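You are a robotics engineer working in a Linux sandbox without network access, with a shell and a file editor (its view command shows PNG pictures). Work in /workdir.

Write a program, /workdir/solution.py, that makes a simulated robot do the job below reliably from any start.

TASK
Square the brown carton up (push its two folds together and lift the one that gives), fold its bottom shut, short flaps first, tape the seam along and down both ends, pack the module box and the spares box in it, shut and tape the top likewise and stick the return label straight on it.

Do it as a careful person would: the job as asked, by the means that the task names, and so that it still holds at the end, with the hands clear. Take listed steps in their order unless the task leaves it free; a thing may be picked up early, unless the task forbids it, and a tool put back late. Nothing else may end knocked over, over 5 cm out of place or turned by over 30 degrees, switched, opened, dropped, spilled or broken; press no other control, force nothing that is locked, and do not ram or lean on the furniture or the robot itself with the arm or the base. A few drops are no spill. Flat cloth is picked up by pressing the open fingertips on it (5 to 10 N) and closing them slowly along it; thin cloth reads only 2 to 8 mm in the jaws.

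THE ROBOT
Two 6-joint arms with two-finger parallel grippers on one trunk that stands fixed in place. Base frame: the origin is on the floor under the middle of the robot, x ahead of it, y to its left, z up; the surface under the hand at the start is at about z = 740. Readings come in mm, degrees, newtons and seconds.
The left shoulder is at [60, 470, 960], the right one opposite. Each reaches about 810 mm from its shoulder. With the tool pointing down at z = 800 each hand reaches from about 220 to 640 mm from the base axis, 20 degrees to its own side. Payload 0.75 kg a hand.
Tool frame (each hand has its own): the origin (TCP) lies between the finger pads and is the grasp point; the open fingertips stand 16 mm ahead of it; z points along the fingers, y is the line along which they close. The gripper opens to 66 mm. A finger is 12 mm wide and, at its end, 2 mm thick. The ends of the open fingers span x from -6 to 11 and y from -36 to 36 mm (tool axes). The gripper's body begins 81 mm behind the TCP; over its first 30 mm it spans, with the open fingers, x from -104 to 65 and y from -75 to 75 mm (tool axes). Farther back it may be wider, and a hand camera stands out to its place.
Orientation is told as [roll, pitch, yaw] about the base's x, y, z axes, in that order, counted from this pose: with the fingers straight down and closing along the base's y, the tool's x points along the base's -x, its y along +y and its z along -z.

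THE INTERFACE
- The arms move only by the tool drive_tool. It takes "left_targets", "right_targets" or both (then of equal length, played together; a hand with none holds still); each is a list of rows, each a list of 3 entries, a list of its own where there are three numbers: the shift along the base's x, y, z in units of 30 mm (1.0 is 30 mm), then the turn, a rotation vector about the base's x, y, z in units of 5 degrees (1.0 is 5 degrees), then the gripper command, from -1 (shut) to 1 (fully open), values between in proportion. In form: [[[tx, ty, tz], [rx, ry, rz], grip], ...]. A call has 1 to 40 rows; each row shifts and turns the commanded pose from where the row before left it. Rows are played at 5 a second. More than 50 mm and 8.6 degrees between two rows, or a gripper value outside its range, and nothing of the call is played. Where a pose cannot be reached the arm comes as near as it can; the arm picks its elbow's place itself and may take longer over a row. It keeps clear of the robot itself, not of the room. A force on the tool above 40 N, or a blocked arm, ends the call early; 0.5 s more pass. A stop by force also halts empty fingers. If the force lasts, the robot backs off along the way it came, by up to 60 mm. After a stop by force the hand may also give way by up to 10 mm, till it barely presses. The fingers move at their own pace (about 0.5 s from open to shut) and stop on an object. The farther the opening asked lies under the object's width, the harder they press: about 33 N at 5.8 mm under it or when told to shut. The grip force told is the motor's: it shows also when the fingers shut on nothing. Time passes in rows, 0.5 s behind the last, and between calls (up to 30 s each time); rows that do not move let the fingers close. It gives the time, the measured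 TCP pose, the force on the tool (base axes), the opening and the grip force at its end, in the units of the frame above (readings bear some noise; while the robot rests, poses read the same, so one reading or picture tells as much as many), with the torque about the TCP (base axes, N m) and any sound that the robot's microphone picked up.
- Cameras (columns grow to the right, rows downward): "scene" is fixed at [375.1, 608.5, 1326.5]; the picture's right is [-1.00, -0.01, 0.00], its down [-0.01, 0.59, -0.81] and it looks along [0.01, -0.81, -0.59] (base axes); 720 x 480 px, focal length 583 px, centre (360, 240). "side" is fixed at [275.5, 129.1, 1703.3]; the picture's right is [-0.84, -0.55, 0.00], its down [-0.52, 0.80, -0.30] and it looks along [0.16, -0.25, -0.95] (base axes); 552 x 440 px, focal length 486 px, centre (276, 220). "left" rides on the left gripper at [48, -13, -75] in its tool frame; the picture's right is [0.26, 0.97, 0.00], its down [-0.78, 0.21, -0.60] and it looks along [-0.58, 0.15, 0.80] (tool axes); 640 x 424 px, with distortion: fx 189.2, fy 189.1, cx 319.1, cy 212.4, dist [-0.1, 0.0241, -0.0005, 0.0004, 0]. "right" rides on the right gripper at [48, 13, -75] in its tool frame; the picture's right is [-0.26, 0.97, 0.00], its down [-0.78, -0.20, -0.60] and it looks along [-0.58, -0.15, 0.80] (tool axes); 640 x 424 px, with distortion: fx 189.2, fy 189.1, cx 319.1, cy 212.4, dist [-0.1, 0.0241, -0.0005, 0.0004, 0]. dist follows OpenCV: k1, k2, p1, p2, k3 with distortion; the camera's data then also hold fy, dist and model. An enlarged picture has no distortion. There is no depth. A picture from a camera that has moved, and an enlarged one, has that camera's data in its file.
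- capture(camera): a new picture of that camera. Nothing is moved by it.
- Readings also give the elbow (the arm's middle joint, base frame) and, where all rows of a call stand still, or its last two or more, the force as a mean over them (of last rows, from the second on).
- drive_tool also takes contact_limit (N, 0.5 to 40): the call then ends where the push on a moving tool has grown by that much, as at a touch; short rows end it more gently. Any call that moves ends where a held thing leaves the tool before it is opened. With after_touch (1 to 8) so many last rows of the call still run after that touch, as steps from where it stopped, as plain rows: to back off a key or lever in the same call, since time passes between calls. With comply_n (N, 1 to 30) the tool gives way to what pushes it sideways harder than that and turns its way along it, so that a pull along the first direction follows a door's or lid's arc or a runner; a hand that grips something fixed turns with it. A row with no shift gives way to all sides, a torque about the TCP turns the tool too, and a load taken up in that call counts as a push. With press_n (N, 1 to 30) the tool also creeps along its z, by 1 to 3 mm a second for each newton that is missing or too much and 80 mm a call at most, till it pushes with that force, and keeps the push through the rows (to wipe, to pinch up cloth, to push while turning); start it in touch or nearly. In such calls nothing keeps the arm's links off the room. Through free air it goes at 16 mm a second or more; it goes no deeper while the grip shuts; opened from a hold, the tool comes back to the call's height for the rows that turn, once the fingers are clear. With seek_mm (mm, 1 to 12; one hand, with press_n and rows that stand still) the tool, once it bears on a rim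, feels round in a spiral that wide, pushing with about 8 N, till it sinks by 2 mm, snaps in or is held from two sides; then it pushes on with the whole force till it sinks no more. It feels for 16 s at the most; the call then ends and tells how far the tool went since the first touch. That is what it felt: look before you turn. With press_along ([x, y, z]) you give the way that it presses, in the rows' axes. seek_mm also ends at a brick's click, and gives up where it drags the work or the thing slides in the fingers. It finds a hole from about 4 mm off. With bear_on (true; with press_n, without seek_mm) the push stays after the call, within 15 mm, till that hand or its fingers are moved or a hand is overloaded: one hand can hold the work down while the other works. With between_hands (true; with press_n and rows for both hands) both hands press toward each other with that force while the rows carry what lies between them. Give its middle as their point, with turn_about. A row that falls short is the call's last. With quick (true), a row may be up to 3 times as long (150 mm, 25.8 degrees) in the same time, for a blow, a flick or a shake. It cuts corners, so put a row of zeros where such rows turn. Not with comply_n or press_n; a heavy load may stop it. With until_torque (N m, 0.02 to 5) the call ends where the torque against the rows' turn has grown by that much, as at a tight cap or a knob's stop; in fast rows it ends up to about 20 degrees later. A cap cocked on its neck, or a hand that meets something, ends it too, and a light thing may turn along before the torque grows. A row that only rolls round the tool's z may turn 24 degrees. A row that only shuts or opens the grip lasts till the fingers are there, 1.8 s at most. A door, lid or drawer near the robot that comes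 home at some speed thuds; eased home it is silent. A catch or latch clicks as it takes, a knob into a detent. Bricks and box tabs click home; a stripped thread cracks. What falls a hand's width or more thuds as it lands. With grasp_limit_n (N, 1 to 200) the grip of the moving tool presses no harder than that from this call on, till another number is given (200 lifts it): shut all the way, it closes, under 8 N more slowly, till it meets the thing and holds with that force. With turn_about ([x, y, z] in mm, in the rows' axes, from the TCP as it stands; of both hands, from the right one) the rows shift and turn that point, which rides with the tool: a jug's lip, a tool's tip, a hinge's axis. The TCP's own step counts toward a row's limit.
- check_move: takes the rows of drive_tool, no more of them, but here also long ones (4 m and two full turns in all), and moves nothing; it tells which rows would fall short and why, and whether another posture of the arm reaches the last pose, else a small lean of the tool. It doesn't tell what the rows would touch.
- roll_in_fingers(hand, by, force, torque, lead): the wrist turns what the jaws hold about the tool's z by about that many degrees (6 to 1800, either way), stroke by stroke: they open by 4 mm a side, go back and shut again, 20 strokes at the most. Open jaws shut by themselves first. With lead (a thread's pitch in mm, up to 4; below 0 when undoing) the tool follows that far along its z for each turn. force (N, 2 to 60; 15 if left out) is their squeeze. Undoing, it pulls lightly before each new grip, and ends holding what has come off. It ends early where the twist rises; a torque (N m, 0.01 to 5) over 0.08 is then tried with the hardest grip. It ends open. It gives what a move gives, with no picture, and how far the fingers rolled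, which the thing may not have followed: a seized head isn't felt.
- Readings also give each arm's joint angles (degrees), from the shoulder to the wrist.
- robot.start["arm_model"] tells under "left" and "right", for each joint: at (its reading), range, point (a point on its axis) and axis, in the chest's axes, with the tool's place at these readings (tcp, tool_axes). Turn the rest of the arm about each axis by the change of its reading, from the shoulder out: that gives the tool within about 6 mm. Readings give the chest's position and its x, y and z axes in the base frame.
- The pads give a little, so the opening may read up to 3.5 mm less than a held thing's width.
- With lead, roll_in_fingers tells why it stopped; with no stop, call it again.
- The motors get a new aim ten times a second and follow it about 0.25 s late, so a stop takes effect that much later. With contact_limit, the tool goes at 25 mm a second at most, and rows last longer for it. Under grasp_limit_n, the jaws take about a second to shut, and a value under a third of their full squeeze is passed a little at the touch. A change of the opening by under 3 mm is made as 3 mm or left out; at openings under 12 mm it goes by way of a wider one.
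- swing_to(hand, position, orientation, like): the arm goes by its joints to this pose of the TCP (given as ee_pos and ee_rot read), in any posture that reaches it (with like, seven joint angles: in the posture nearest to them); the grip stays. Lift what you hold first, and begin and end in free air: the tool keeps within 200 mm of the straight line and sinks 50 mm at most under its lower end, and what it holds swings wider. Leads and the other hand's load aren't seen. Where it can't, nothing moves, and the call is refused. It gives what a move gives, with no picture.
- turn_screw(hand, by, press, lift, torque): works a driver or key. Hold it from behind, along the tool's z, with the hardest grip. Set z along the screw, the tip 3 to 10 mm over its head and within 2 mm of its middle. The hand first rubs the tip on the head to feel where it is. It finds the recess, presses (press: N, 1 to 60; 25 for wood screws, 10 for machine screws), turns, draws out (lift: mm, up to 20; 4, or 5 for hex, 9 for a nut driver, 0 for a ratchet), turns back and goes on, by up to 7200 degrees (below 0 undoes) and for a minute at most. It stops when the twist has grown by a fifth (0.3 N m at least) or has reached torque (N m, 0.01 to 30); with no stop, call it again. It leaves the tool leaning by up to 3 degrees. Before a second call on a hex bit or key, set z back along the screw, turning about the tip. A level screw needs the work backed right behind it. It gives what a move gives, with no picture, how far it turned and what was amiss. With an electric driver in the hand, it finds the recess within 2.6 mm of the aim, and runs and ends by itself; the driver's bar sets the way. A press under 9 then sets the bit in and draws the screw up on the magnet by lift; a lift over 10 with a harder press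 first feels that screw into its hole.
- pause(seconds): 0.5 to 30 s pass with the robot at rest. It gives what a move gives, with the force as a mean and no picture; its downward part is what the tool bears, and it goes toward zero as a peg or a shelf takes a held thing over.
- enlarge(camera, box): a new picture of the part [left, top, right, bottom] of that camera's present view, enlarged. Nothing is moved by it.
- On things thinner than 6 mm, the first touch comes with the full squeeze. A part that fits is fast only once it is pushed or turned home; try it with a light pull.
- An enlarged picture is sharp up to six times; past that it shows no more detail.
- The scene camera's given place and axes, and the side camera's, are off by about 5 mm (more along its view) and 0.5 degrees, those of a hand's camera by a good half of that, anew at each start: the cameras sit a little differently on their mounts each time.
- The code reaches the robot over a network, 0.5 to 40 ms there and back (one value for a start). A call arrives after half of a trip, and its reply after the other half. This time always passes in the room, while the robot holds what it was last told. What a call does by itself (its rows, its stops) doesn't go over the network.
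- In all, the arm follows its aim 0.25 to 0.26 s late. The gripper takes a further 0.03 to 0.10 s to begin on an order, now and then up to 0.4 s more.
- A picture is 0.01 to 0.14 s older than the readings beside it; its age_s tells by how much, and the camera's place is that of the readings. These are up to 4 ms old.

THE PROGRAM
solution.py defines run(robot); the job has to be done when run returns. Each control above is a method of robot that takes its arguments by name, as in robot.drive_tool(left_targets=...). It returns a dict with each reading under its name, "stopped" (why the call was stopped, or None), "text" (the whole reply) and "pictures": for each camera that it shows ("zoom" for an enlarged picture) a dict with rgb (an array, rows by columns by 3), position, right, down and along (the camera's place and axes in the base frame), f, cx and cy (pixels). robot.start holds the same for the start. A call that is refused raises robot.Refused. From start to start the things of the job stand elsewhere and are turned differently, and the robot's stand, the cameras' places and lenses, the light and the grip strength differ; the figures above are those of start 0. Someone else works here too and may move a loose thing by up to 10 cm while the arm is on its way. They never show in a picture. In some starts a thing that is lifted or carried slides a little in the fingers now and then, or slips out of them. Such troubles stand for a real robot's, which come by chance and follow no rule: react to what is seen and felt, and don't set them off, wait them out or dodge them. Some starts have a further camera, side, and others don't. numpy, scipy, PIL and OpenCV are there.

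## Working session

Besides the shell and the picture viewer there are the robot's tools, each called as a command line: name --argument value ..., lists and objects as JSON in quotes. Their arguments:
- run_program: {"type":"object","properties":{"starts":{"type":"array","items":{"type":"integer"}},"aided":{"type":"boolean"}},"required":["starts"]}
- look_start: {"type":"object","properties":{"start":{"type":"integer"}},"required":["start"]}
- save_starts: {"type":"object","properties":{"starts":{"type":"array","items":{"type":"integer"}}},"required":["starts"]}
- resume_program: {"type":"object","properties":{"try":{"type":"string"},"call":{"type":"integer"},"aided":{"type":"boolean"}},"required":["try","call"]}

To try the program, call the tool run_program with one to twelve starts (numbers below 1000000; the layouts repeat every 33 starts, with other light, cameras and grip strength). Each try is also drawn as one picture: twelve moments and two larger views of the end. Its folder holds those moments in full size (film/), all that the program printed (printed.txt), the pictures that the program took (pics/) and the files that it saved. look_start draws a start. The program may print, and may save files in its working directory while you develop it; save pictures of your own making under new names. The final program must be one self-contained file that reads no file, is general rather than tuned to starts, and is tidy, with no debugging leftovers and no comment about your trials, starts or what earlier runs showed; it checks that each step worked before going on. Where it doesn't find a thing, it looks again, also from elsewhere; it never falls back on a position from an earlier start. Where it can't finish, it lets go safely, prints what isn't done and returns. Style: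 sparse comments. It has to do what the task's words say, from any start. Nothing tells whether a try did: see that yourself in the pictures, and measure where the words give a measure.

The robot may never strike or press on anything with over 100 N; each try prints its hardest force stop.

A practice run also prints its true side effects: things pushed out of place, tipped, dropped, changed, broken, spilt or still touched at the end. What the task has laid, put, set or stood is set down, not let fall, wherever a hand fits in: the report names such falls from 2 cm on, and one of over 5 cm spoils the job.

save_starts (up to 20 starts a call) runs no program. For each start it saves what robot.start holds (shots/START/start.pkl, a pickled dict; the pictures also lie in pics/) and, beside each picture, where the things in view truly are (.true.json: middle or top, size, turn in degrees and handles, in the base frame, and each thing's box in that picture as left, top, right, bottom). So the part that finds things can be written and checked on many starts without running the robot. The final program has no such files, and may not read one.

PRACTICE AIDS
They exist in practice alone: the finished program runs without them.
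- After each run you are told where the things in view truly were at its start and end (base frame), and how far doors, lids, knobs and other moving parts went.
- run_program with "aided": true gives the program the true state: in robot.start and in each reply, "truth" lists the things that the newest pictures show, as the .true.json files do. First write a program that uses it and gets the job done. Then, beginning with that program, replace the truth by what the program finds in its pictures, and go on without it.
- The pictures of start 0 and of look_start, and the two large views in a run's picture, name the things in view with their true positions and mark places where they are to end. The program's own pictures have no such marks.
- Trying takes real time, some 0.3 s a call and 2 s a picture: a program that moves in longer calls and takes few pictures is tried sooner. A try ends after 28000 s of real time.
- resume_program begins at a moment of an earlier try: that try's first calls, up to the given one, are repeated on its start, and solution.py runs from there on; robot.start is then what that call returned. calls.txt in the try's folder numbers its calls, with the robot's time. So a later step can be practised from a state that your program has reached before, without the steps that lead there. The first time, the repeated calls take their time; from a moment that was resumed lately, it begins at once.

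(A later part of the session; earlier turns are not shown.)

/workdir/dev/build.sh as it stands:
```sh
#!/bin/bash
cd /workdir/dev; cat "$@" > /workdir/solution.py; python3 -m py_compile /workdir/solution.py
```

```bash
cd /workdir; cat src/arm.py; cat src/hook.py
```

```text
# ---------------------------------------------------------------- moving the arms

class Dropped(Trouble):
    """A held thing left the fingers."""


class Arm:
    """One arm. `goal` is where the tool should truly be, `aim` is what the motors were told for that."""

    def __init__(self, side, reply):
        self.side, self.reply = side, reply
        self.camera, self.offset, self.foot = Camera(side), np.zeros(6), np.eye(4)
        self.bias, self.trim, self.way = np.zeros(6), np.zeros(6), np.zeros(6)
        self.push, self.point, self.load = np.zeros(3), A([0, 0, 16.0]), (0, np.zeros(3))
        self.grip, self.adrift = 1.0, False
        self.q = self.joints()
        self.goal = self.pose()
        self.aim = tf(self.goal[:3, 3] + [1, 0, 7.5], DOWN)

    def read(self):
        R = Rotation.from_euler('xyz', self.reply[self.side + '_ee_rot'], degrees=True).as_matrix()
        return tf(self.reply[self.side + '_ee_pos'], R @ DOWN)

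    def joints(self):
        rough = np.delete(A(self.reply[self.side + '_joint angles'], float), 2)
        q = follow(self.side, self.read(), rough)
        return q if q is not None and np.abs(q - rough).max() < 0.5 else rough

    def reach(self, q): return self.foot @ fk(self.side, q)
    def pose(self): return self.reach(self.joints() + self.offset)
    def width(self): return self.reply[self.side + '_gripper_width']
    def miss(self): return tip(self.pose()) - tip(self.goal)

    def angles(self, T, near=None):
        q = follow(self.side, inv(self.foot) @ T, self.q if near is None else near)
        if q is None:
            raise Trouble(f'the {self.side} arm does not reach that far')
        return q

    def calibrate(self):
        self.q = self.q + self.camera.error[:6] - self.offset
        self.offset, self.foot = self.camera.error[:6].copy(), foot(self.side, self.camera.error)
        self.goal = self.reach(self.q)

    def aim_for(self, q):
        ahead = lead(self.side, q, self.push, self.point, self.load) + FRICTION * self.way + self.bias + self.trim
        return fk(self.side, q - self.offset + ahead)

    def vet(self, way):
        q = self.q
        for T in way:
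            q, last = self.angles(T, q), q
            if min((q - LIMITS[0]).min(), (LIMITS[1] - q).min()) < 0 or np.abs(q - last).max() > 45:
                raise Trouble(f'the {self.side} arm is at the end of a joint')

    def advance(self, T, push):
        q = self.angles(T)
        self.way = np.clip(self.way + (q - self.q) / 0.2, -1, 1)
        self.q, self.goal, self.push = q, T, push
        return self.aim_for(q)

    def restart(self):
        """Carry on from where a stopped call has left the arm."""
        self.q = self.joints() + self.offset
        self.goal, self.push, self.way, self.trim = self.pose(), np.zeros(3), np.zeros(6), np.zeros(6)
        self.aim, self.adrift = self.aim_for(self.q), True

    def correct(self, gain):
        """Learn from the miss at rest in free air; returns what is left of it, joint by joint."""
        e = self.angles(self.goal) - self.angles(self.pose())
        if self.adrift:
            self.aim, self.adrift = fk(self.side, self.angles(self.foot @ self.aim) - e), False
            return 0 * e
        if abs(self.q[4]) > 20:
            self.bias += gain * np.clip(e, -1, 1)
        return e


class Arms:
    def __init__(self, robot):
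        self.robot, self.reply, self.scene = robot, robot.start, Camera('scene')
        self.arm = {h: Arm(h, robot.start) for h in HANDS}
        self.left, self.right = self.arm['left'], self.arm['right']

    def call(self, name, **args):
        try:
            reply = getattr(self.robot, name)(**args)
        except self.robot.Refused as why:
            raise Trouble(f'{name} was refused: {why}')
        if 'left_ee_pos' in reply:
            self.reply = self.left.reply = self.right.reply = reply
        return reply

    def go(self, left=None, right=None, gl=None, gr=None, fl=None, fr=None, step=30.0, turn=6.0, rows=1, hold=0, **more):
        """Move through the poses given for each hand, with grips gl, gr, while the pushes change to fl, fr."""
        ways, pushes = {}, {}
        for arm, way, grip, push in zip((self.left, self.right), (left, right), (gl, gr), (fl, fr)):
            if way is not None or grip is not None or push is not None:
                ways[arm] = [arm.goal] + (way if isinstance(way, list) else [arm.goal if way is None else way])
                pushes[arm] = arm.push, arm.push if push is None else A(push, float)
                arm.grip = arm.grip if grip is None else grip
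        poses = []
        for i in range(max(map(len, ways.values())) - 1):
            legs = {arm: (way[min(i, len(way) - 1)], way[min(i + 1, len(way) - 1)]) for arm, way in ways.items()}
            n = max(max(rows, norm(b[:3, 3] - a[:3, 3]) / step, norm(turn_between(a, b)) / turn) for a, b in legs.values())
            n = int(np.ceil(n - 1e-6))
            poses += [{arm: blend(a, b, (j + 1) / n) for arm, (a, b) in legs.items()} for j in range(n)]
        steps = [{arm: (T, pushes[arm][0] + (pushes[arm][1] - pushes[arm][0]) * (i + 1) / len(poses))
                  for arm, T in row.items()} for i, row in enumerate(poses)]
        for arm in ways:
            arm.vet([row[arm] for row in poses])
        played = [r for row in steps + steps[-1:] * hold for r in self.rows(row)]
        for i in range(0, len(played), 40):
            targets = {arm.side + '_targets': [row[arm] for row in played[i:i + 40]] for arm in ways}
            self.check(self.call('drive_tool', **targets, **more), ways)

    @staticmethod
    def rows(row):
        moves = {}
        for arm, (T, push) in row.items():
            aim = arm.advance(T, push)
            moves[arm], arm.aim = (aim[:3, 3] - arm.aim[:3, 3], turn_between(arm.aim, aim)), aim
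        n = int(max(max(norm(d) / 49, norm(r) / 8.4) for d, r in moves.values())) + 1
        return [{arm: [(d / 30 / n).tolist(), (r / 5 / n).tolist(), float(arm.grip)] for arm, (d, r) in moves.items()}] * n

    @staticmethod
    def check(reply, arms):
        short = 'out of reach' in reply['text']
        if reply['stopped'] or short:
            far = max(norm(arm.miss()) for arm in arms) > 12
            for arm in arms:
                arm.restart()
            if reply['stopped']:
                raise (Dropped if 'left the tool' in reply['stopped'] else Trouble)(reply['stopped'])
            if far:
                raise Trouble('an arm fell short of its goal')
        for arm in arms:
            arm.q = follow(arm.side, inv(arm.foot) @ arm.goal, arm.joints() + arm.offset)

    def move(self, h, way=None, grip=None, push=None, **more):
        self.go(**{h: way, 'g' + h[0]: grip, 'f' + h[0]: push}, **more)

    def hop(self, arm, q):
        """A short move by the joints, for where the wrist passes its singular posture."""
        arm.way = np.zeros(6)
        T = arm.aim_for(q)
        angles = Rotation.from_matrix(T[:3, :3] @ DOWN).as_euler('xyz', degrees=True)
        reply = self.call('swing_to', hand=arm.side, position=T[:3, 3].tolist(), orientation=angles.tolist(),
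                          like=np.insert(q - arm.offset, 2, 0).tolist())
        arm.aim, arm.goal, arm.q = T, arm.reach(q), q
        self.check(reply, [arm])

    def enter(self, floor, **ways):
        """Go, above `floor`, to the first pose of each hand's way, in the wrist posture that suits all of it."""
        rest = {}
        for h, way in ways.items():
            arm = self.arm[h]
            way = [inv(arm.foot) @ T for T in way]
            spare, flip = ease(h, way)
            if spare < 1:
                raise Trouble(f'the {h} arm cannot get there')
            arm.trim = np.zeros(6)
            Q = swing(h, arm.q, ik(h, way[0], flip), floor)
            near = np.flatnonzero(np.abs(Q[:, 4]) < 10)
            if len(near):
                i, j = near[0], min(near[-1] + 1, len(Q) - 1)
                if i:
                    self.move(h, [arm.reach(q) for q in Q[:i]])
                self.hop(arm, Q[j])
                Q = Q[j:]
            rest[h] = [arm.reach(q) for q in Q]
        self.go(**rest, hold=1)
        for h in ways:
            self.arm[h].correct(0.15)

    def settle(self, *hands, within=1.2):
        """Trim the aim till the hands rest on their goals."""
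        for _ in range(3):
            off = [arm for arm in map(self.arm.get, hands)
                   if max(norm(arm.miss()), norm(turn_between(arm.goal, arm.pose()))) > within]
            if not off:
                return
            for arm in off:
                e = np.clip(arm.correct(0), -3, 3)
                turning = np.abs(e) > 0.12
                arm.trim += e * np.where(turning & (e * arm.way < 0), 0.5, 1)
                arm.way = np.where(turning, np.sign(e), arm.way)
            self.go(**{arm.side: arm.goal for arm in off}, hold=1)

    def look(self, h):
        picture, arm = self.call('capture', camera=h)['pictures'][h], self.arm.get(h)
        return View(picture, arm.camera, arm.joints(), arm.read()) if arm else View(picture, self.scene)


# ======== development hooks
import pickle, time, traceback, base64
np.set_printoptions(suppress=True, linewidth=200)
class Dev:
    n = 0; log = []; truth = {}; now = {}; out = None; tag = ''; job = None; t0 = time.time()
def say(*a):
    if Dev.out is None: Dev.out = open('log.txt', 'w')
    t = ' '.join(map(str, a)).replace('. ', ' ').replace('.]', ']').replace('[ ', '[')
    while '  ' in t: t = t.replace('  ', ' ')
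    print(f'[{Dev.n}]', t.replace('[ ', '['), file=Dev.out, flush=True)
_call = Arms.call
def call(self, name, **k):
    Dev.n += 1
    r = _call(self, name, **k)
    if r.get('pictures'):
        Dev.now = {t['name']: t for t in r.get('truth', [])}; Dev.truth.update(Dev.now)
        h = list(r['pictures'])[0]
        Dev.log.append(dict(n=Dev.n, tag=Dev.tag, h=h, r={**self.reply, **r}, cal={a.side: (a.offset, a.mount) for a in self.arm.values()}))
    if name in ('drive_tool', 'swing_to'):
        hs = [h for h in HANDS if h + '_targets' in k or k.get('hand') == h]
        extra = [f'{a}: {b}'[:150] for a, b in r.items() if not any(w in a for w in ('_ee_', 'contact_force', 'moment', 'gripper_width', 'grip_force', 'joint', 'elbow', 'chest', 'text', 'clock', 'truth', 'pictures', 'mean force', 'so far', 'stopped in')) and b is not None]
        say('hop' if name == 'swing_to' else '', ' | '.join(f"{h[0]} {tip(self.arm[h].pose()).round()} e{self.arm[h].miss().round()} {norm(turn_between(self.arm[h].goal, self.arm[h].pose())):.0f}d F{A(r[h + '_contact_force']).round()} w{r[h + '_gripper_width']}" for h in hs), *extra)
    return r
Arms.call = call
def dump(): pickle.dump(Dev.log, open('log.pkl', 'wb'))
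```

```bash
cd /workdir; cat src/view.py src/shape.py
```

```text
# ---------------------------------------------------------------- pictures

HUES = {'card': (0.23, 0.33), 'bench': (-0.25, 0.13), 'green': (-0.62, 0.40), 'tape': (0.42, 0.78),
        'pink': (0.42, -0.06), 'blue': (-0.45, -0.36), 'pale': (-0.17, -0.15), 'grey': (0.0, 0.02)}
COLOURS = [*HUES, 'dark', 'white']


def colours(*names): return A([c in names for c in COLOURS], np.float32)


def chroma(rgb):
    x = np.log(rgb + 4.0)
    return x[..., :2] - x[..., 1:]


def sample(image, uv):
    uv = uv.astype(np.float32)
    parts = [cv2.remap(image[..., i:i + 4], uv, None, cv2.INTER_LINEAR) for i in range(0, image.shape[2], 4)]
    return np.dstack(parts)


class Camera:
    """`error` holds what is amiss in the joints that carry the camera, in the arm's foot and in the mount."""

    def __init__(self, name):
        self.name, self.error, self.gain = name, np.zeros(18), np.ones(3, np.float32)
        self.sigma = A([1, 0.7, 1, 3, 2.5, 4, 4, 2.5, 2.5, 0.25, 0.25, 0, 2, 2, 4, 0.3, 0.3, 0.3] if name in HANDS else
                       [0] * 12 + [3, 3, 7, 0.4, 0.4, 0.4])

    def balance(self, pictures):
        """Set the colours and the brightness by the bench."""
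        rgb = np.concatenate([cv2.blur(p, (5, 5))[::4, ::4].reshape(-1, 3) for p in pictures]).astype(np.float32)
        rgb = rgb[rgb[:, 1] > 45]
        hue = HUES['bench']
        for reach in (0.2, 0.15, 0.1, 0.07):
            near = norm(chroma(rgb) - hue) < reach
            if near.sum() < 200:
                return
            hue = np.median(chroma(rgb[near]), axis=0)
        red, blue = np.exp((HUES['bench'] - hue) * [1, -1])
        self.gain = A([red, 1, blue], np.float32) * 115 / np.median(rgb[near, 1]).astype(np.float32)


class View:
    """A picture, and where it was taken from."""

    def __init__(self, picture, camera, q=None, read=np.eye(4)):
        self.camera, self.q, self.rgb, self.sorted = camera, q, picture['rgb'], None
        self.f, self.c = A([picture['f'], picture.get('fy', picture['f'])]), A([picture['cx'], picture['cy']])
        self.dist = A(picture.get('dist', np.zeros(5)), float)
        R = Rotation.from_matrix(np.column_stack([picture[k] for k in ('right', 'down', 'along')])).as_matrix()
        self.mount = inv(read) @ tf(picture['position'], R)

    def hand(self, error=None):
        error = self.camera.error if error is None else error
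        return np.eye(4) if self.q is None else foot(self.camera.name, error) @ fk(self.camera.name, self.q + error[:6])

    def pose(self, error=None):
        error = self.camera.error if error is None else error
        return self.hand(error) @ nudge(self.mount, error[12:])

    def project(self, X, T=None):
        T = self.pose() if T is None else T
        d = (np.asarray(X, float) - T[:3, 3]) @ T[:3, :3]
        x = d[..., :2] / np.maximum(d[..., 2:], 1e-3)
        k1, k2, p1, p2, k3 = self.dist
        r2, a, b = np.minimum((x**2).sum(-1, keepdims=True), 9.0), x[..., :1], x[..., 1:]
        skew = np.concatenate([2 * p1 * a * b + p2 * (r2 + 2 * a * a), p1 * (r2 + 2 * b * b) + 2 * p2 * a * b], -1)
        return (x * (1 + r2 * (k1 + r2 * (k2 + r2 * k3))) + skew * (r2 < 9)) * self.f + self.c

    def image(self):
        """For each pixel, its share in each of COLOURS, and then its red, green and blue."""
        if self.sorted is None:
            rgb = cv2.GaussianBlur(self.rgb * self.camera.gain, (0, 0), 0.6)
            top, hue = rgb.max(-1, keepdims=True), chroma(rgb)
            fade = np.clip(top / (top + 12) / 0.89, 0.3, 1)
            d = np.dstack([((hue - fade * A(c, np.float32))**2).sum(-1) for c in HUES.values()])
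            p = np.exp((d.min(-1, keepdims=True) - d) / 0.01)
            black = np.clip((46 - top) / 12, 0, 1)
            p = (1 - black) * p / p.sum(-1, keepdims=True) + black * np.eye(len(HUES))[-1]
            dark, white = np.clip((85 - top) / 20, 0, 1), np.clip((top - 120) / 25, 0, 1)
            pale, grey = p[..., -2:-1], p[..., -1:]
            self.sorted = np.dstack([p[..., :-2], pale * (1 - dark), grey * (1 - dark - white), (pale + grey) * dark,
                                     grey * white, rgb]).astype(np.float32)
        return self.sorted

    def shows(self, X):
        """The colours seen at a grid of points."""
        return sample(self.image()[..., :-3], np.clip(self.project(X), -9, 9999))

# ---------------------------------------------------------------- shapes

CUBE = A([[x, y, z] for x in (-1, 1) for y in (-1, 1) for z in (-1, 1)], float)[
    [[0, 1, 3, 2], [4, 6, 7, 5], [0, 4, 5, 1], [2, 3, 7, 6], [0, 2, 6, 4], [1, 5, 7, 3]]]
TINTED = colours(*COLOURS[:7])
SURFACES = {'card': (colours('card', 'tape'), TINTED - colours('card', 'tape')),
            'pink': (colours('pink'), TINTED - colours('pink')),
            'green': (colours('green'), TINTED - colours('green')),
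            'blue': (colours('blue'), TINTED - colours('blue', 'pale')),
            'tape': (colours('tape'), TINTED - colours('tape')),
            'dark': (colours('dark'), colours('bench')),
            'white': (colours('white', 'grey'), colours('dark', 'bench', 'card', 'tape')),
            'other': (colours(), colours())}
INSIDE, OUTSIDE = A(list(SURFACES.values())).transpose(1, 0, 2)


def block(centre, size): return CUBE * A(size) / 2 + centre


def drum(centre, radius, z0, z1, n=20):
    a = np.arange(n + 1) * 360 / n
    low, high = (np.column_stack([centre[0] + radius * cd(a), centre[1] + radius * sd(a), 0 * a + z]) for z in (z0, z1))
    return A([[low[i], low[i + 1], high[i + 1], high[i]] for i in range(n)] +
             [[[*centre[:2], z1], *high[i:i + 3]] for i in range(0, n, 2)])


def rims(faces, gap):
    """Points along the edges of these faces."""
    ends = zip(faces.reshape(-1, 3), np.roll(faces, -1, 1).reshape(-1, 3))
    return np.vstack([np.linspace(a, b, int(norm(b - a) / gap) + 1, endpoint=False) for a, b in ends])


def cloud(faces, gap): return np.unique(rims(faces, gap).round(), axis=0)


def circle(centre, radius):
    a = np.arange(0, 360, 18)
    return np.column_stack([cd(a), sd(a)]) * radius + centre


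def border(centre, size):
    corners = A([[-1, -1], [1, -1], [1, 1], [-1, 1], [-1, -1]]) * A(size) / 2 + centre
    return np.vstack([np.linspace(a, b, int(norm(b - a) * 16 / sum(size)) + 2, endpoint=False) for a, b in zip(corners, corners[1:])])


class Thing:
    """A thing on the bench at `x` (x, y, yaw). `parts` are its faces, `stencil` is how it looks from above."""

    def __init__(self, name, period, parts, stencil=(), level=17.0):
        self.name, self.period, self.parts, self.stencil, self.level = name, period, parts, stencil, level
        self.x, self.sigma = None, A([15.0, 15, 8])
        self.kinds = np.concatenate([[list(SURFACES).index(kind)] * len(faces) for kind, faces in parts])
        self.local = np.concatenate([faces for _, faces in parts])

    def pose(self, x=None): return place(self.x if x is None else x)
    def faces(self, x): return at(self.pose(x), self.local)


def box(name, colour, size):
    size = A(size, float)
    thing = Thing(name, 180, [(colour, block([0, 0, size[2] / 2], size))],
                  [(colours(colour), border(0, size[:2] - 3)), (colours(colour, 'white', 'grey'), border(0, size[:2] - 30)),
                   (SURFACES[colour][1], border(0, size[:2] + 40))], size[2] * 0.7)
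    thing.size = size
    return thing


ROLLER, ROLL, HANDLE = A([141.5, -51, 0]), A([35, 9, 0]), A([-89.5, -17.5, 0])


def tape_gun():
    mid = A([0, 0, 29])
    strip = block(mid, [105, 1, 48]) @ rz(-42).T + [112, -3, 0]
    plate = A([[[-45, -30, 2], [135, -58, 2], [60, 30, 2], [-45, 12, 2]]], float)
    return Thing('tape gun', 360,
                 [('blue', block(HANDLE + mid, [128, 19.5, 30])), ('tape', drum(ROLL, 53.8, 5, 53)), ('blue', drum(ROLL, 37, 52, 53.5)),
                  ('other', drum(ROLLER, 12.5, 5, 53, 8)), ('other', strip), ('other', plate)],
                 [(colours('tape'), circle(ROLL[:2], 47)), (colours('blue'), circle(ROLL[:2], 22)),
                  (colours('blue'), border(HANDLE[:2], (110, 6))), (SURFACES['blue'][1], border(HANDLE[:2] - [15, 0], (135, 60)))], 45.0)


def label_feeder():
    return Thing('label feeder', 360, [('dark', block([0, 37, 37], [118, 108, 74])), ('white', block([0, 0, 75], [64.5, 101, 0.4]))],
                 [(colours('white', 'grey'), border(0, (52, 88))), (colours('dark'), border([0, 44], (96, 76))[10:]),
                  (TINTED, border([0, 20], (165, 185)))], 75.0)


def flat_carton():
    return Thing('carton', 180, [('card', block([69.5, 0, 6], [335, 238, 8]))],
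                 [(colours('card'), border([70, 0], (315, 218))), (SURFACES['card'][1], border([70, 0], (360, 262)))], 10.0)


class Tube(Thing):
    """The opened carton. Behind its place, `x` has the angle of its walls, then how far the flaps at its
    free end are folded in: those at -y, +x, +y and -x."""

    def __init__(self, state, x, square=90.0, flaps=(0, 0, 0, 0), taped=False):
        self.name, self.state, self.period = 'carton', state, 180
        self.x = A([*x[:3], square, *flaps], float)
        self.sigma = A([15, 15, 8, 0 if state == 'upright' or taped else 6] + [0 if state == 'lying' or taped else 10] * 4, float)
        self.kinds = np.zeros(72, int)
        size = A([207, 240 if state == 'lying' else 147])
        self.stencil, self.level = [(SURFACES['card'][0], border(0, size - 20)), (SURFACES['card'][1], border(0, size + 50))], 10.0

    def middle(self, x=None):
        x = self.x if x is None else x
        if self.state == 'lying':
            return place(x) @ tf([70 * cd(x[3]), 0, 3.5 + 70 * sd(x[3])], rx(90))
        return up(place(x), 120 if self.state == 'inverted' else 51.5)

    def rim(self): return up(self.middle(), 48)

    def faces(self, x):
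        corners = A([[u * 100 + v * 70 * cd(x[3]), v * 70 * sd(x[3]), 0] for u, v in ((-1, -1), (1, -1), (1, 1), (-1, 1))])
        out, M = [], self.middle(x)
        for i, (p, q) in enumerate(zip(corners, np.roll(corners, -1, 0))):
            u, length, high = unit(q - p), norm(q - p), 44.5 if i % 2 else 48
            wall = M @ tf((p + q) / 2 + 1.75 * np.cross(u, EZ), np.column_stack([u, np.cross(EZ, u), EZ]))
            out.append(at(wall, block(0, [length + 2, 3.5, 2 * high])))
            for s, a in ((1, x[4 + i]), (-1, 90 if self.state == 'upright' else 0)):
                out.append(at(wall @ tf([0, 0, s * high], rx(-s * a)), block([0, 0, s * (119 - high) / 2], [length - 4, 3.5, 119 - high])))
        return np.concatenate(out)


class Held(Thing):
    """A thing that rides with the tool; `x` is how it has slid in the fingers."""

    def __init__(self, thing, hand, in_hand):
        super().__init__(thing.name, thing.period, thing.parts)
        self.hand, self.in_hand, self.x, self.sigma = hand, in_hand, np.zeros(6), A([5, 1, 5, 1, 6, 1.0])

    def pose(self, x=None): return nudge(self.hand, self.x if x is None else x) @ self.in_hand


BODY = cloud(np.vstack([block([0, 0, -94], [36, 146, 32]), block([47.5, 0, -87.5], [35, 60, 45]),
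                        block([-61, 0, -117.5], [86, 48, 45]), block([0, 0, -170], [60, 60, 120])]), 20)


def hand_cloud(way, opening=0.0):
    fingers = [[x, s * (opening / 2 + 2 + 0.445 * min(d, 70)), 16 - d] for d in range(0, 90, 14) for s in (-1, 1) for x in (-4 - d / 7, 9 + d / 10)]
    return np.vstack([at(T, np.vstack([BODY, fingers])) for T in dense(way, 25, 12)])
```

```bash
cd /workdir; ls; ls src; cat src/build.sh 2>/dev/null; cat src/see.py src/t_sv.py
```

```text
__pycache__
dev
mont.py
pics
runs
shots
solution.py
src
start0
arm.py
base.py
build.sh
hook.py
plan.py
see.py
shape.py
t_sv.py
view.py
ways.py
#!/bin/bash
cd /workdir/src; cat "$@" > /workdir/solution.py; python3 -m py_compile /workdir/solution.py

# ---------------------------------------------------------------- finding things

CELL = 5.0
GRID = np.dstack(np.meshgrid(np.arange(100, 801, CELL), np.arange(-800, 701, CELL), indexing='ij'))


def level(z): return np.dstack([GRID, np.full(GRID.shape[:2], z)])


def cells(image, P):
    """The values of a map of the bench at these points."""
    i = np.clip(np.rint((P[..., :2] - GRID[0, 0]) / CELL), 0, A(GRID.shape[:2]) - 1).astype(int)
    return image[i[..., 0], i[..., 1]]


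def spot(views, thing, near=None, within=150):
    """Match a thing's stencil with what the views show from above; returns its place and the share that matched."""
    shown = sum(v.shows(level(BENCH + thing.level)) for v in views)
    known = np.max([TINTED, colours('white')] + [c for c, _ in thing.stencil], axis=0)
    plan = shown / np.maximum(shown @ known, 0.7 + 0.1 * len(views))[..., None]
    maps = [(plan @ c).astype(np.float32) for c, _ in thing.stencil]
    likely = cv2.blur(maps[0], (21, 21))[::2, ::2] * (1 if near is None else norm(GRID[::2, ::2] - near[:2]) < within)
    P = GRID[::2, ::2][likely >= max(0.3 * likely.max(), 0.01)]
    best = A([0.0, 0, 0]), 0.0
    for yaw in np.arange(-180, thing.period - 180, 7.5) if len(P) else ():
        shares = [cells(m, P[:, None] + points @ rz(yaw)[:2, :2].T).mean(1) for m, (_, points) in zip(maps, thing.stencil)]
        share = np.prod(shares, axis=0)**(1 / len(maps))
        if share.max() > best[1]:
            best = A([*P[share.argmax()], yaw]), share.max()
    return best


def first_hit(faces, eye, rays):
    """The nearest face that each ray meets (-1 for none), and how far along the ray."""
    n = np.cross(faces[:, 2] - faces[:, 0], faces[:, 3] - faces[:, 1])
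    slope = rays @ n.T
    t = ((faces[:, 0] - eye) * n).sum(1) / np.where(np.abs(slope) < 1e-9, 1e-9, slope)
    hit = t > 0
    for i in range(4):
        m = np.cross(n, faces[:, (i + 1) % 4] - faces[:, i])
        hit &= ((eye - faces[:, i]) * m).sum(1) + t * (rays @ m.T) >= 0
    t = np.where(hit, t, np.inf)
    return np.where(hit.any(1), t.argmin(1), -1), t.min(1)


def on_edges(faces, edge, s):
    a, b = faces.reshape(-1, 3)[edge], np.roll(faces, -1, 1).reshape(-1, 3)[edge]
    return a + s[:, None] * (b - a)


def outline(view, T, faces, kinds):
    """Points where a face borders on another surface: edge, place along it, pixel and outward normal."""
    eye, side = T[:3, 3], (np.roll(faces, -1, 1) - faces).reshape(-1, 3)
    count = np.minimum(norm(side) * view.f[0] / np.maximum(norm(faces.reshape(-1, 3) + side / 2 - eye), 60) / 6 + 0.7, 30).astype(int)
    edge = np.repeat(np.arange(len(side)), count)
    s = (np.arange(len(edge)) - np.repeat(np.cumsum(count) - count, count) + 0.5) / np.repeat(count, count)
    X = on_edges(faces, edge, s)
    uv = view.project(X, T)
    keep = ((X - eye) @ T[:3, 2] > 0.45 * norm(X - eye)) & (uv > 5).all(1) & (uv < A(view.rgb.shape[1::-1]) - 6).all(1)
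    edge, s, X, uv = edge[keep], s[keep], X[keep], uv[keep]
    out = np.cross(side[edge], X - eye)
    out *= (0.02 / np.maximum(norm(out), 1e-9) * np.sign(((X - faces.mean(1)[edge // 4]) * out).sum(1)))[:, None]
    inner, outer = (first_hit(faces, eye, X - eye + k * out)[0] for k in (-1, 1))
    keep = (inner == edge // 4) & ((outer < 0) | (kinds[outer] != kinds[inner])) & INSIDE[kinds[inner]].any(1)
    along = view.project(X + 0.01 * side[edge], T) - uv
    normal = along[:, ::-1] * [1, -1] / np.maximum(norm(along), 1e-9)[:, None]
    normal *= np.sign(((view.project(X + out, T) - uv) * normal).sum(1))[:, None]
    return edge[keep], s[keep], uv[keep], normal[keep]


def find_edges(view, uv, normal, kinds, reach, w=3):
    """How far along each normal the edge lies in the picture, how clear it is, and whether the place is in plain view."""
    t = np.arange(-reach - w, reach + w + 1.0)
    P, side = uv[:, None] + t[:, None] * normal[:, None], normal[:, None, ::-1] * [1, -1]
    line = sum(sample(view.image(), P + k * side) for k in (-1, 0, 1)) / 3
    own, other = (np.einsum('ijk,ik->ij', line[..., :-3], m[kinds]) for m in (INSIDE, OUTSIDE))
    n = len(t) - 2 * w
    score = sum(own[:, k:k + n] for k in range(w)) * sum(other[:, w + 1 + k:w + 1 + k + n] for k in range(w)) / w**2
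    t, step = t[w:-w], norm(line[:, w + 1:w + 1 + n, -3:] - line[:, w - 1:w - 1 + n, -3:])**2
    best = (score * np.exp(-0.2 * (t / reach)**2)).argmax(1)
    step *= np.abs(np.arange(n) - best[:, None]) <= 2
    return (step * t).sum(1) / np.maximum(step.sum(1), 1e-6), score[np.arange(len(uv)), best], (own + other).mean(1) > 0.7


def jacobian(f, x):
    r = f(x)
    return r, np.column_stack([(f(x + 0.01 * e) - r) / 0.01 for e in np.eye(len(x))])


def fit(views, things, cameras=(), reaches=(16, 10, 6, 4, 3), others=()):
    """Move the things, and correct the cameras, till the outlines lie on the edges in the pictures."""
    x = np.concatenate([t.x for t in things] + [c.error for c in cameras])
    prior = np.concatenate([t.x for t in things] + [0 * c.error for c in cameras])
    sigma = np.concatenate([t.sigma for t in [*things, *cameras]])
    cuts, free = np.cumsum([len(t.sigma) for t in [*things, *cameras]])[:-1], sigma > 0
    kinds = np.concatenate([t.kinds for t in [*things, *others]])
    owner = np.concatenate([[i] * len(t.kinds) for i, t in enumerate([*things, *others])])

    def scene(values):
        x[free] = values
        parts = np.split(x, cuts)
        errors = dict(zip(cameras, parts[len(things):]))
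        return (np.concatenate([t.faces(p) for t, p in zip(things, parts)] + [t.faces(t.x) for t in others]),
                [v.pose(errors.get(v.camera)) for v in views])

    def misses(values):
        faces, poses = scene(values)
        return np.concatenate([((v.project(on_edges(faces, edge, s), T) - uv) * normal).sum(1)
                               for v, T, (edge, s, uv, normal, _) in zip(views, poses, found)])

    now = x[free]
    for reach in reaches:
        faces, poses = scene(now)
        found, absent = [], []
        for v, T in zip(views, poses):
            edge, s, uv, normal = outline(v, T, faces, kinds)
            off, score, plain = find_edges(v, uv, normal, kinds[edge // 4], reach) if len(uv) else (s, s, s > 0)
            absent += list(owner[edge // 4][plain & (score <= 0.25)])
            keep = (score > 0.25) & (owner[edge // 4] < len(things))
            found.append([a[keep] for a in (edge, s, uv + off[:, None] * normal, normal, score)])
        score = np.concatenate([f[4] for f in found])
        r, J = jacobian(misses, now)
        step = 0 * now
        for c in np.geomspace(reach, max(0.8, reach / 6), 8):
            weight = score / (1 + ((r + J @ step) / c)**2)**2 / max(1.5, reach / 3)**2
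            H = (J.T * weight) @ J + np.diag(sigma[free]**-2.0)
            step = -np.linalg.solve(H, (J.T * weight) @ r + (now - prior[free]) / sigma[free]**2)
        now = now + step
    x[free] = now
    doubt = np.zeros(len(x))
    doubt[free] = np.sqrt(np.diag(np.linalg.inv(H)))
    good = owner[np.concatenate([f[0] for f in found]) // 4][np.abs(r + J @ step) < 2]
    fit.r = r + J @ step; fit.found = found; fit.H = H
    for i, (thing, part, spread) in enumerate(zip(things, np.split(x, cuts), np.split(doubt, cuts))):
        thing.x, thing.doubt, thing.support = part, spread, int((good == i).sum())
        thing.match = thing.support / (thing.support + absent.count(i) + 5)
    for camera, part in zip(cameras, np.split(x, cuts)[len(things):]):
        camera.error = part


def align(views, things):
    """A first correction of the cameras, from where each picture by itself shows the things."""
    cameras = list(dict.fromkeys(v.camera for v in views))
    seen = []
    for v in views:
        for i, thing in enumerate(things):
            x, share = spot([v], thing)
            if share > 0.72:
                X = at(place(x), [*thing.stencil[0][1].mean(0), thing.level])
                seen.append((v, i, v.project(X), X))
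    start = A([np.median([X for _, k, _, X in seen if k == i] or [np.zeros(3)], axis=0) for i in range(len(things))])
    sigma = np.concatenate([np.tile([60, 60, 1], len(things))] + [c.sigma + 1e-6 for c in cameras])

    def misses(u):
        x = u * sigma
        errors, places = dict(zip(cameras, x[start.size:].reshape(len(cameras), -1))), start + x[:start.size].reshape(-1, 3)
        return np.concatenate([(v.project(places[i], v.pose(errors[v.camera])) - uv) * 150 / v.f for v, i, uv, _ in seen])

    if len(seen) < 8:
        return
    u = np.zeros(len(sigma))
    for c in (30, 20, 10, 6, 4, 4):
        r, J = jacobian(misses, u)
        weight = np.repeat(1 / (1 + (norm(r.reshape(-1, 2)) / c)**2)**2, 2) / 4
        u -= np.linalg.solve((J.T * weight) @ J + np.eye(len(u)), (J.T * weight) @ r + u)
    align.seen, align.r = seen, norm(r.reshape(-1, 2))
    for camera, error in zip(cameras, (u * sigma)[start.size:].reshape(len(cameras), -1)):
        camera.error = error


def heights(views, things):
    """The bench's front edge, and how high whatever else may stand: space is free where bench shows through it."""
    Z = A([1, 15, 30, 45, 65, 90, 120, 160, 210, 280.0])
    free = np.zeros((len(Z), *GRID.shape[:2]), bool)
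    for v in views:
        clear, T = (v.image()[..., :-3] @ colours('bench') > 0.7).astype(np.uint8), v.pose()
        for face in np.concatenate([t.faces(t.x) for t in things]):
            if ((face - T[:3, 3]) @ T[:3, 2] > 0.4 * norm(face - T[:3, 3])).all():
                rim = v.project(rims(face[None], 20), T).round().astype(np.int32)
                cv2.polylines(cv2.fillPoly(clear, [rim], 1), [rim], True, 1, 9)
        clear = cv2.erode(clear, np.ones((5, 5))).astype(np.float32)[..., None]
        for i, z in enumerate(Z):
            free[i] |= sample(clear, np.clip(v.project(level(BENCH + z), T), -9, 9999))[..., 0] > 0.9
    free[-1] = True
    x, y = GRID[:, 0, 0], GRID[0, :, 1]
    bench = cv2.morphologyEx(free[0].astype(np.uint8), cv2.MORPH_OPEN, np.ones((7, 7)))
    front = np.median(x[bench[:, np.abs(y + 100) < 300].argmax(0)])
    right = y[bench[np.abs(x - front - 150) < 100].argmax(1)].max()
    return front, (Z[free.argmax(0)] - 1) * (GRID > [front + 20, right + 30]).all(-1)


class Room:
    """How far points keep from what stands on the bench, up to 30 mm."""

    def __init__(self, unknown, things):
        relief = np.where(unknown > 0, unknown + BENCH, 0).astype(np.float32)
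        for face in (face for t in things for face in t.faces(t.x)):
            cover = np.zeros_like(relief)
            cv2.fillConvexPoly(cover, ((face[:, :2] - GRID[0, 0]) / CELL * 16).astype(np.int32)[:, ::-1].copy(), face[:, 2].max(), shift=4)
            relief = np.maximum(relief, cover)
        self.reliefs = np.dstack([cv2.dilate(relief, cv2.getStructuringElement(cv2.MORPH_ELLIPSE, (n, n))) for n in range(1, 13, 2)])

    def __call__(self, P):
        return np.maximum(P[..., 2:] - cells(self.reliefs, P), CELL * np.arange(6)).min(-1).clip(0, 30)
SURVEY = [(((400, 220), 400, -10, 10, 0), ((380, -200), 400, 20, 10, 0)),
          (((400, 120), 400, -40, 25, 80), ((400, -170), 400, 80, 30, 50)),
          (((420, 100), 400, -10, 30, -70), ((400, -170), 380, 100, 35, -70)),
          (((400, -80), 400, -90, 30, -90), ((460, -480), 360, 0, 8, 0)),
          (((400, -120), 400, -80, 35, 0), ((450, -450), 380, -10, 25, 90)),
          (((400, -80), 380, -100, 40, 110), ((400, -300), 400, 100, 30, 150)),
          (((350, 20), 330, -50, 5, 90), ((400, -350), 380, 60, 35, 0))]
def run(robot):
    b = Arms(robot)
    try:
        for i, pair in enumerate(SURVEY):
            b.enter(920, **{h: [eye([*p, BENCH], *r)] for h, (p, *r) in zip(HANDS, pair)})
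            for h in HANDS: b.look(h)
            if i in (1, 3): b.call('capture', camera='scene')
        Dev.tag = 'near'
        for h, n in (('right', 'blue tape gun'), ('left', 'return label'), ('left', 'module box'), ('left', 'spares box')):
            g = Dev.truth.get(n)
            if not g: continue
            p = A(g['centre']); d = p - SHOULDER[h]; head = np.degrees(np.arctan2(d[1], d[0]))
            for tilt in (10, 25, 40):
                T = eye(p, 240, head, tilt)
                if ease(h, [T])[0] > 5:
                    b.enter(880, **{h: [T]}); b.look(h); break
    finally: dump()
```

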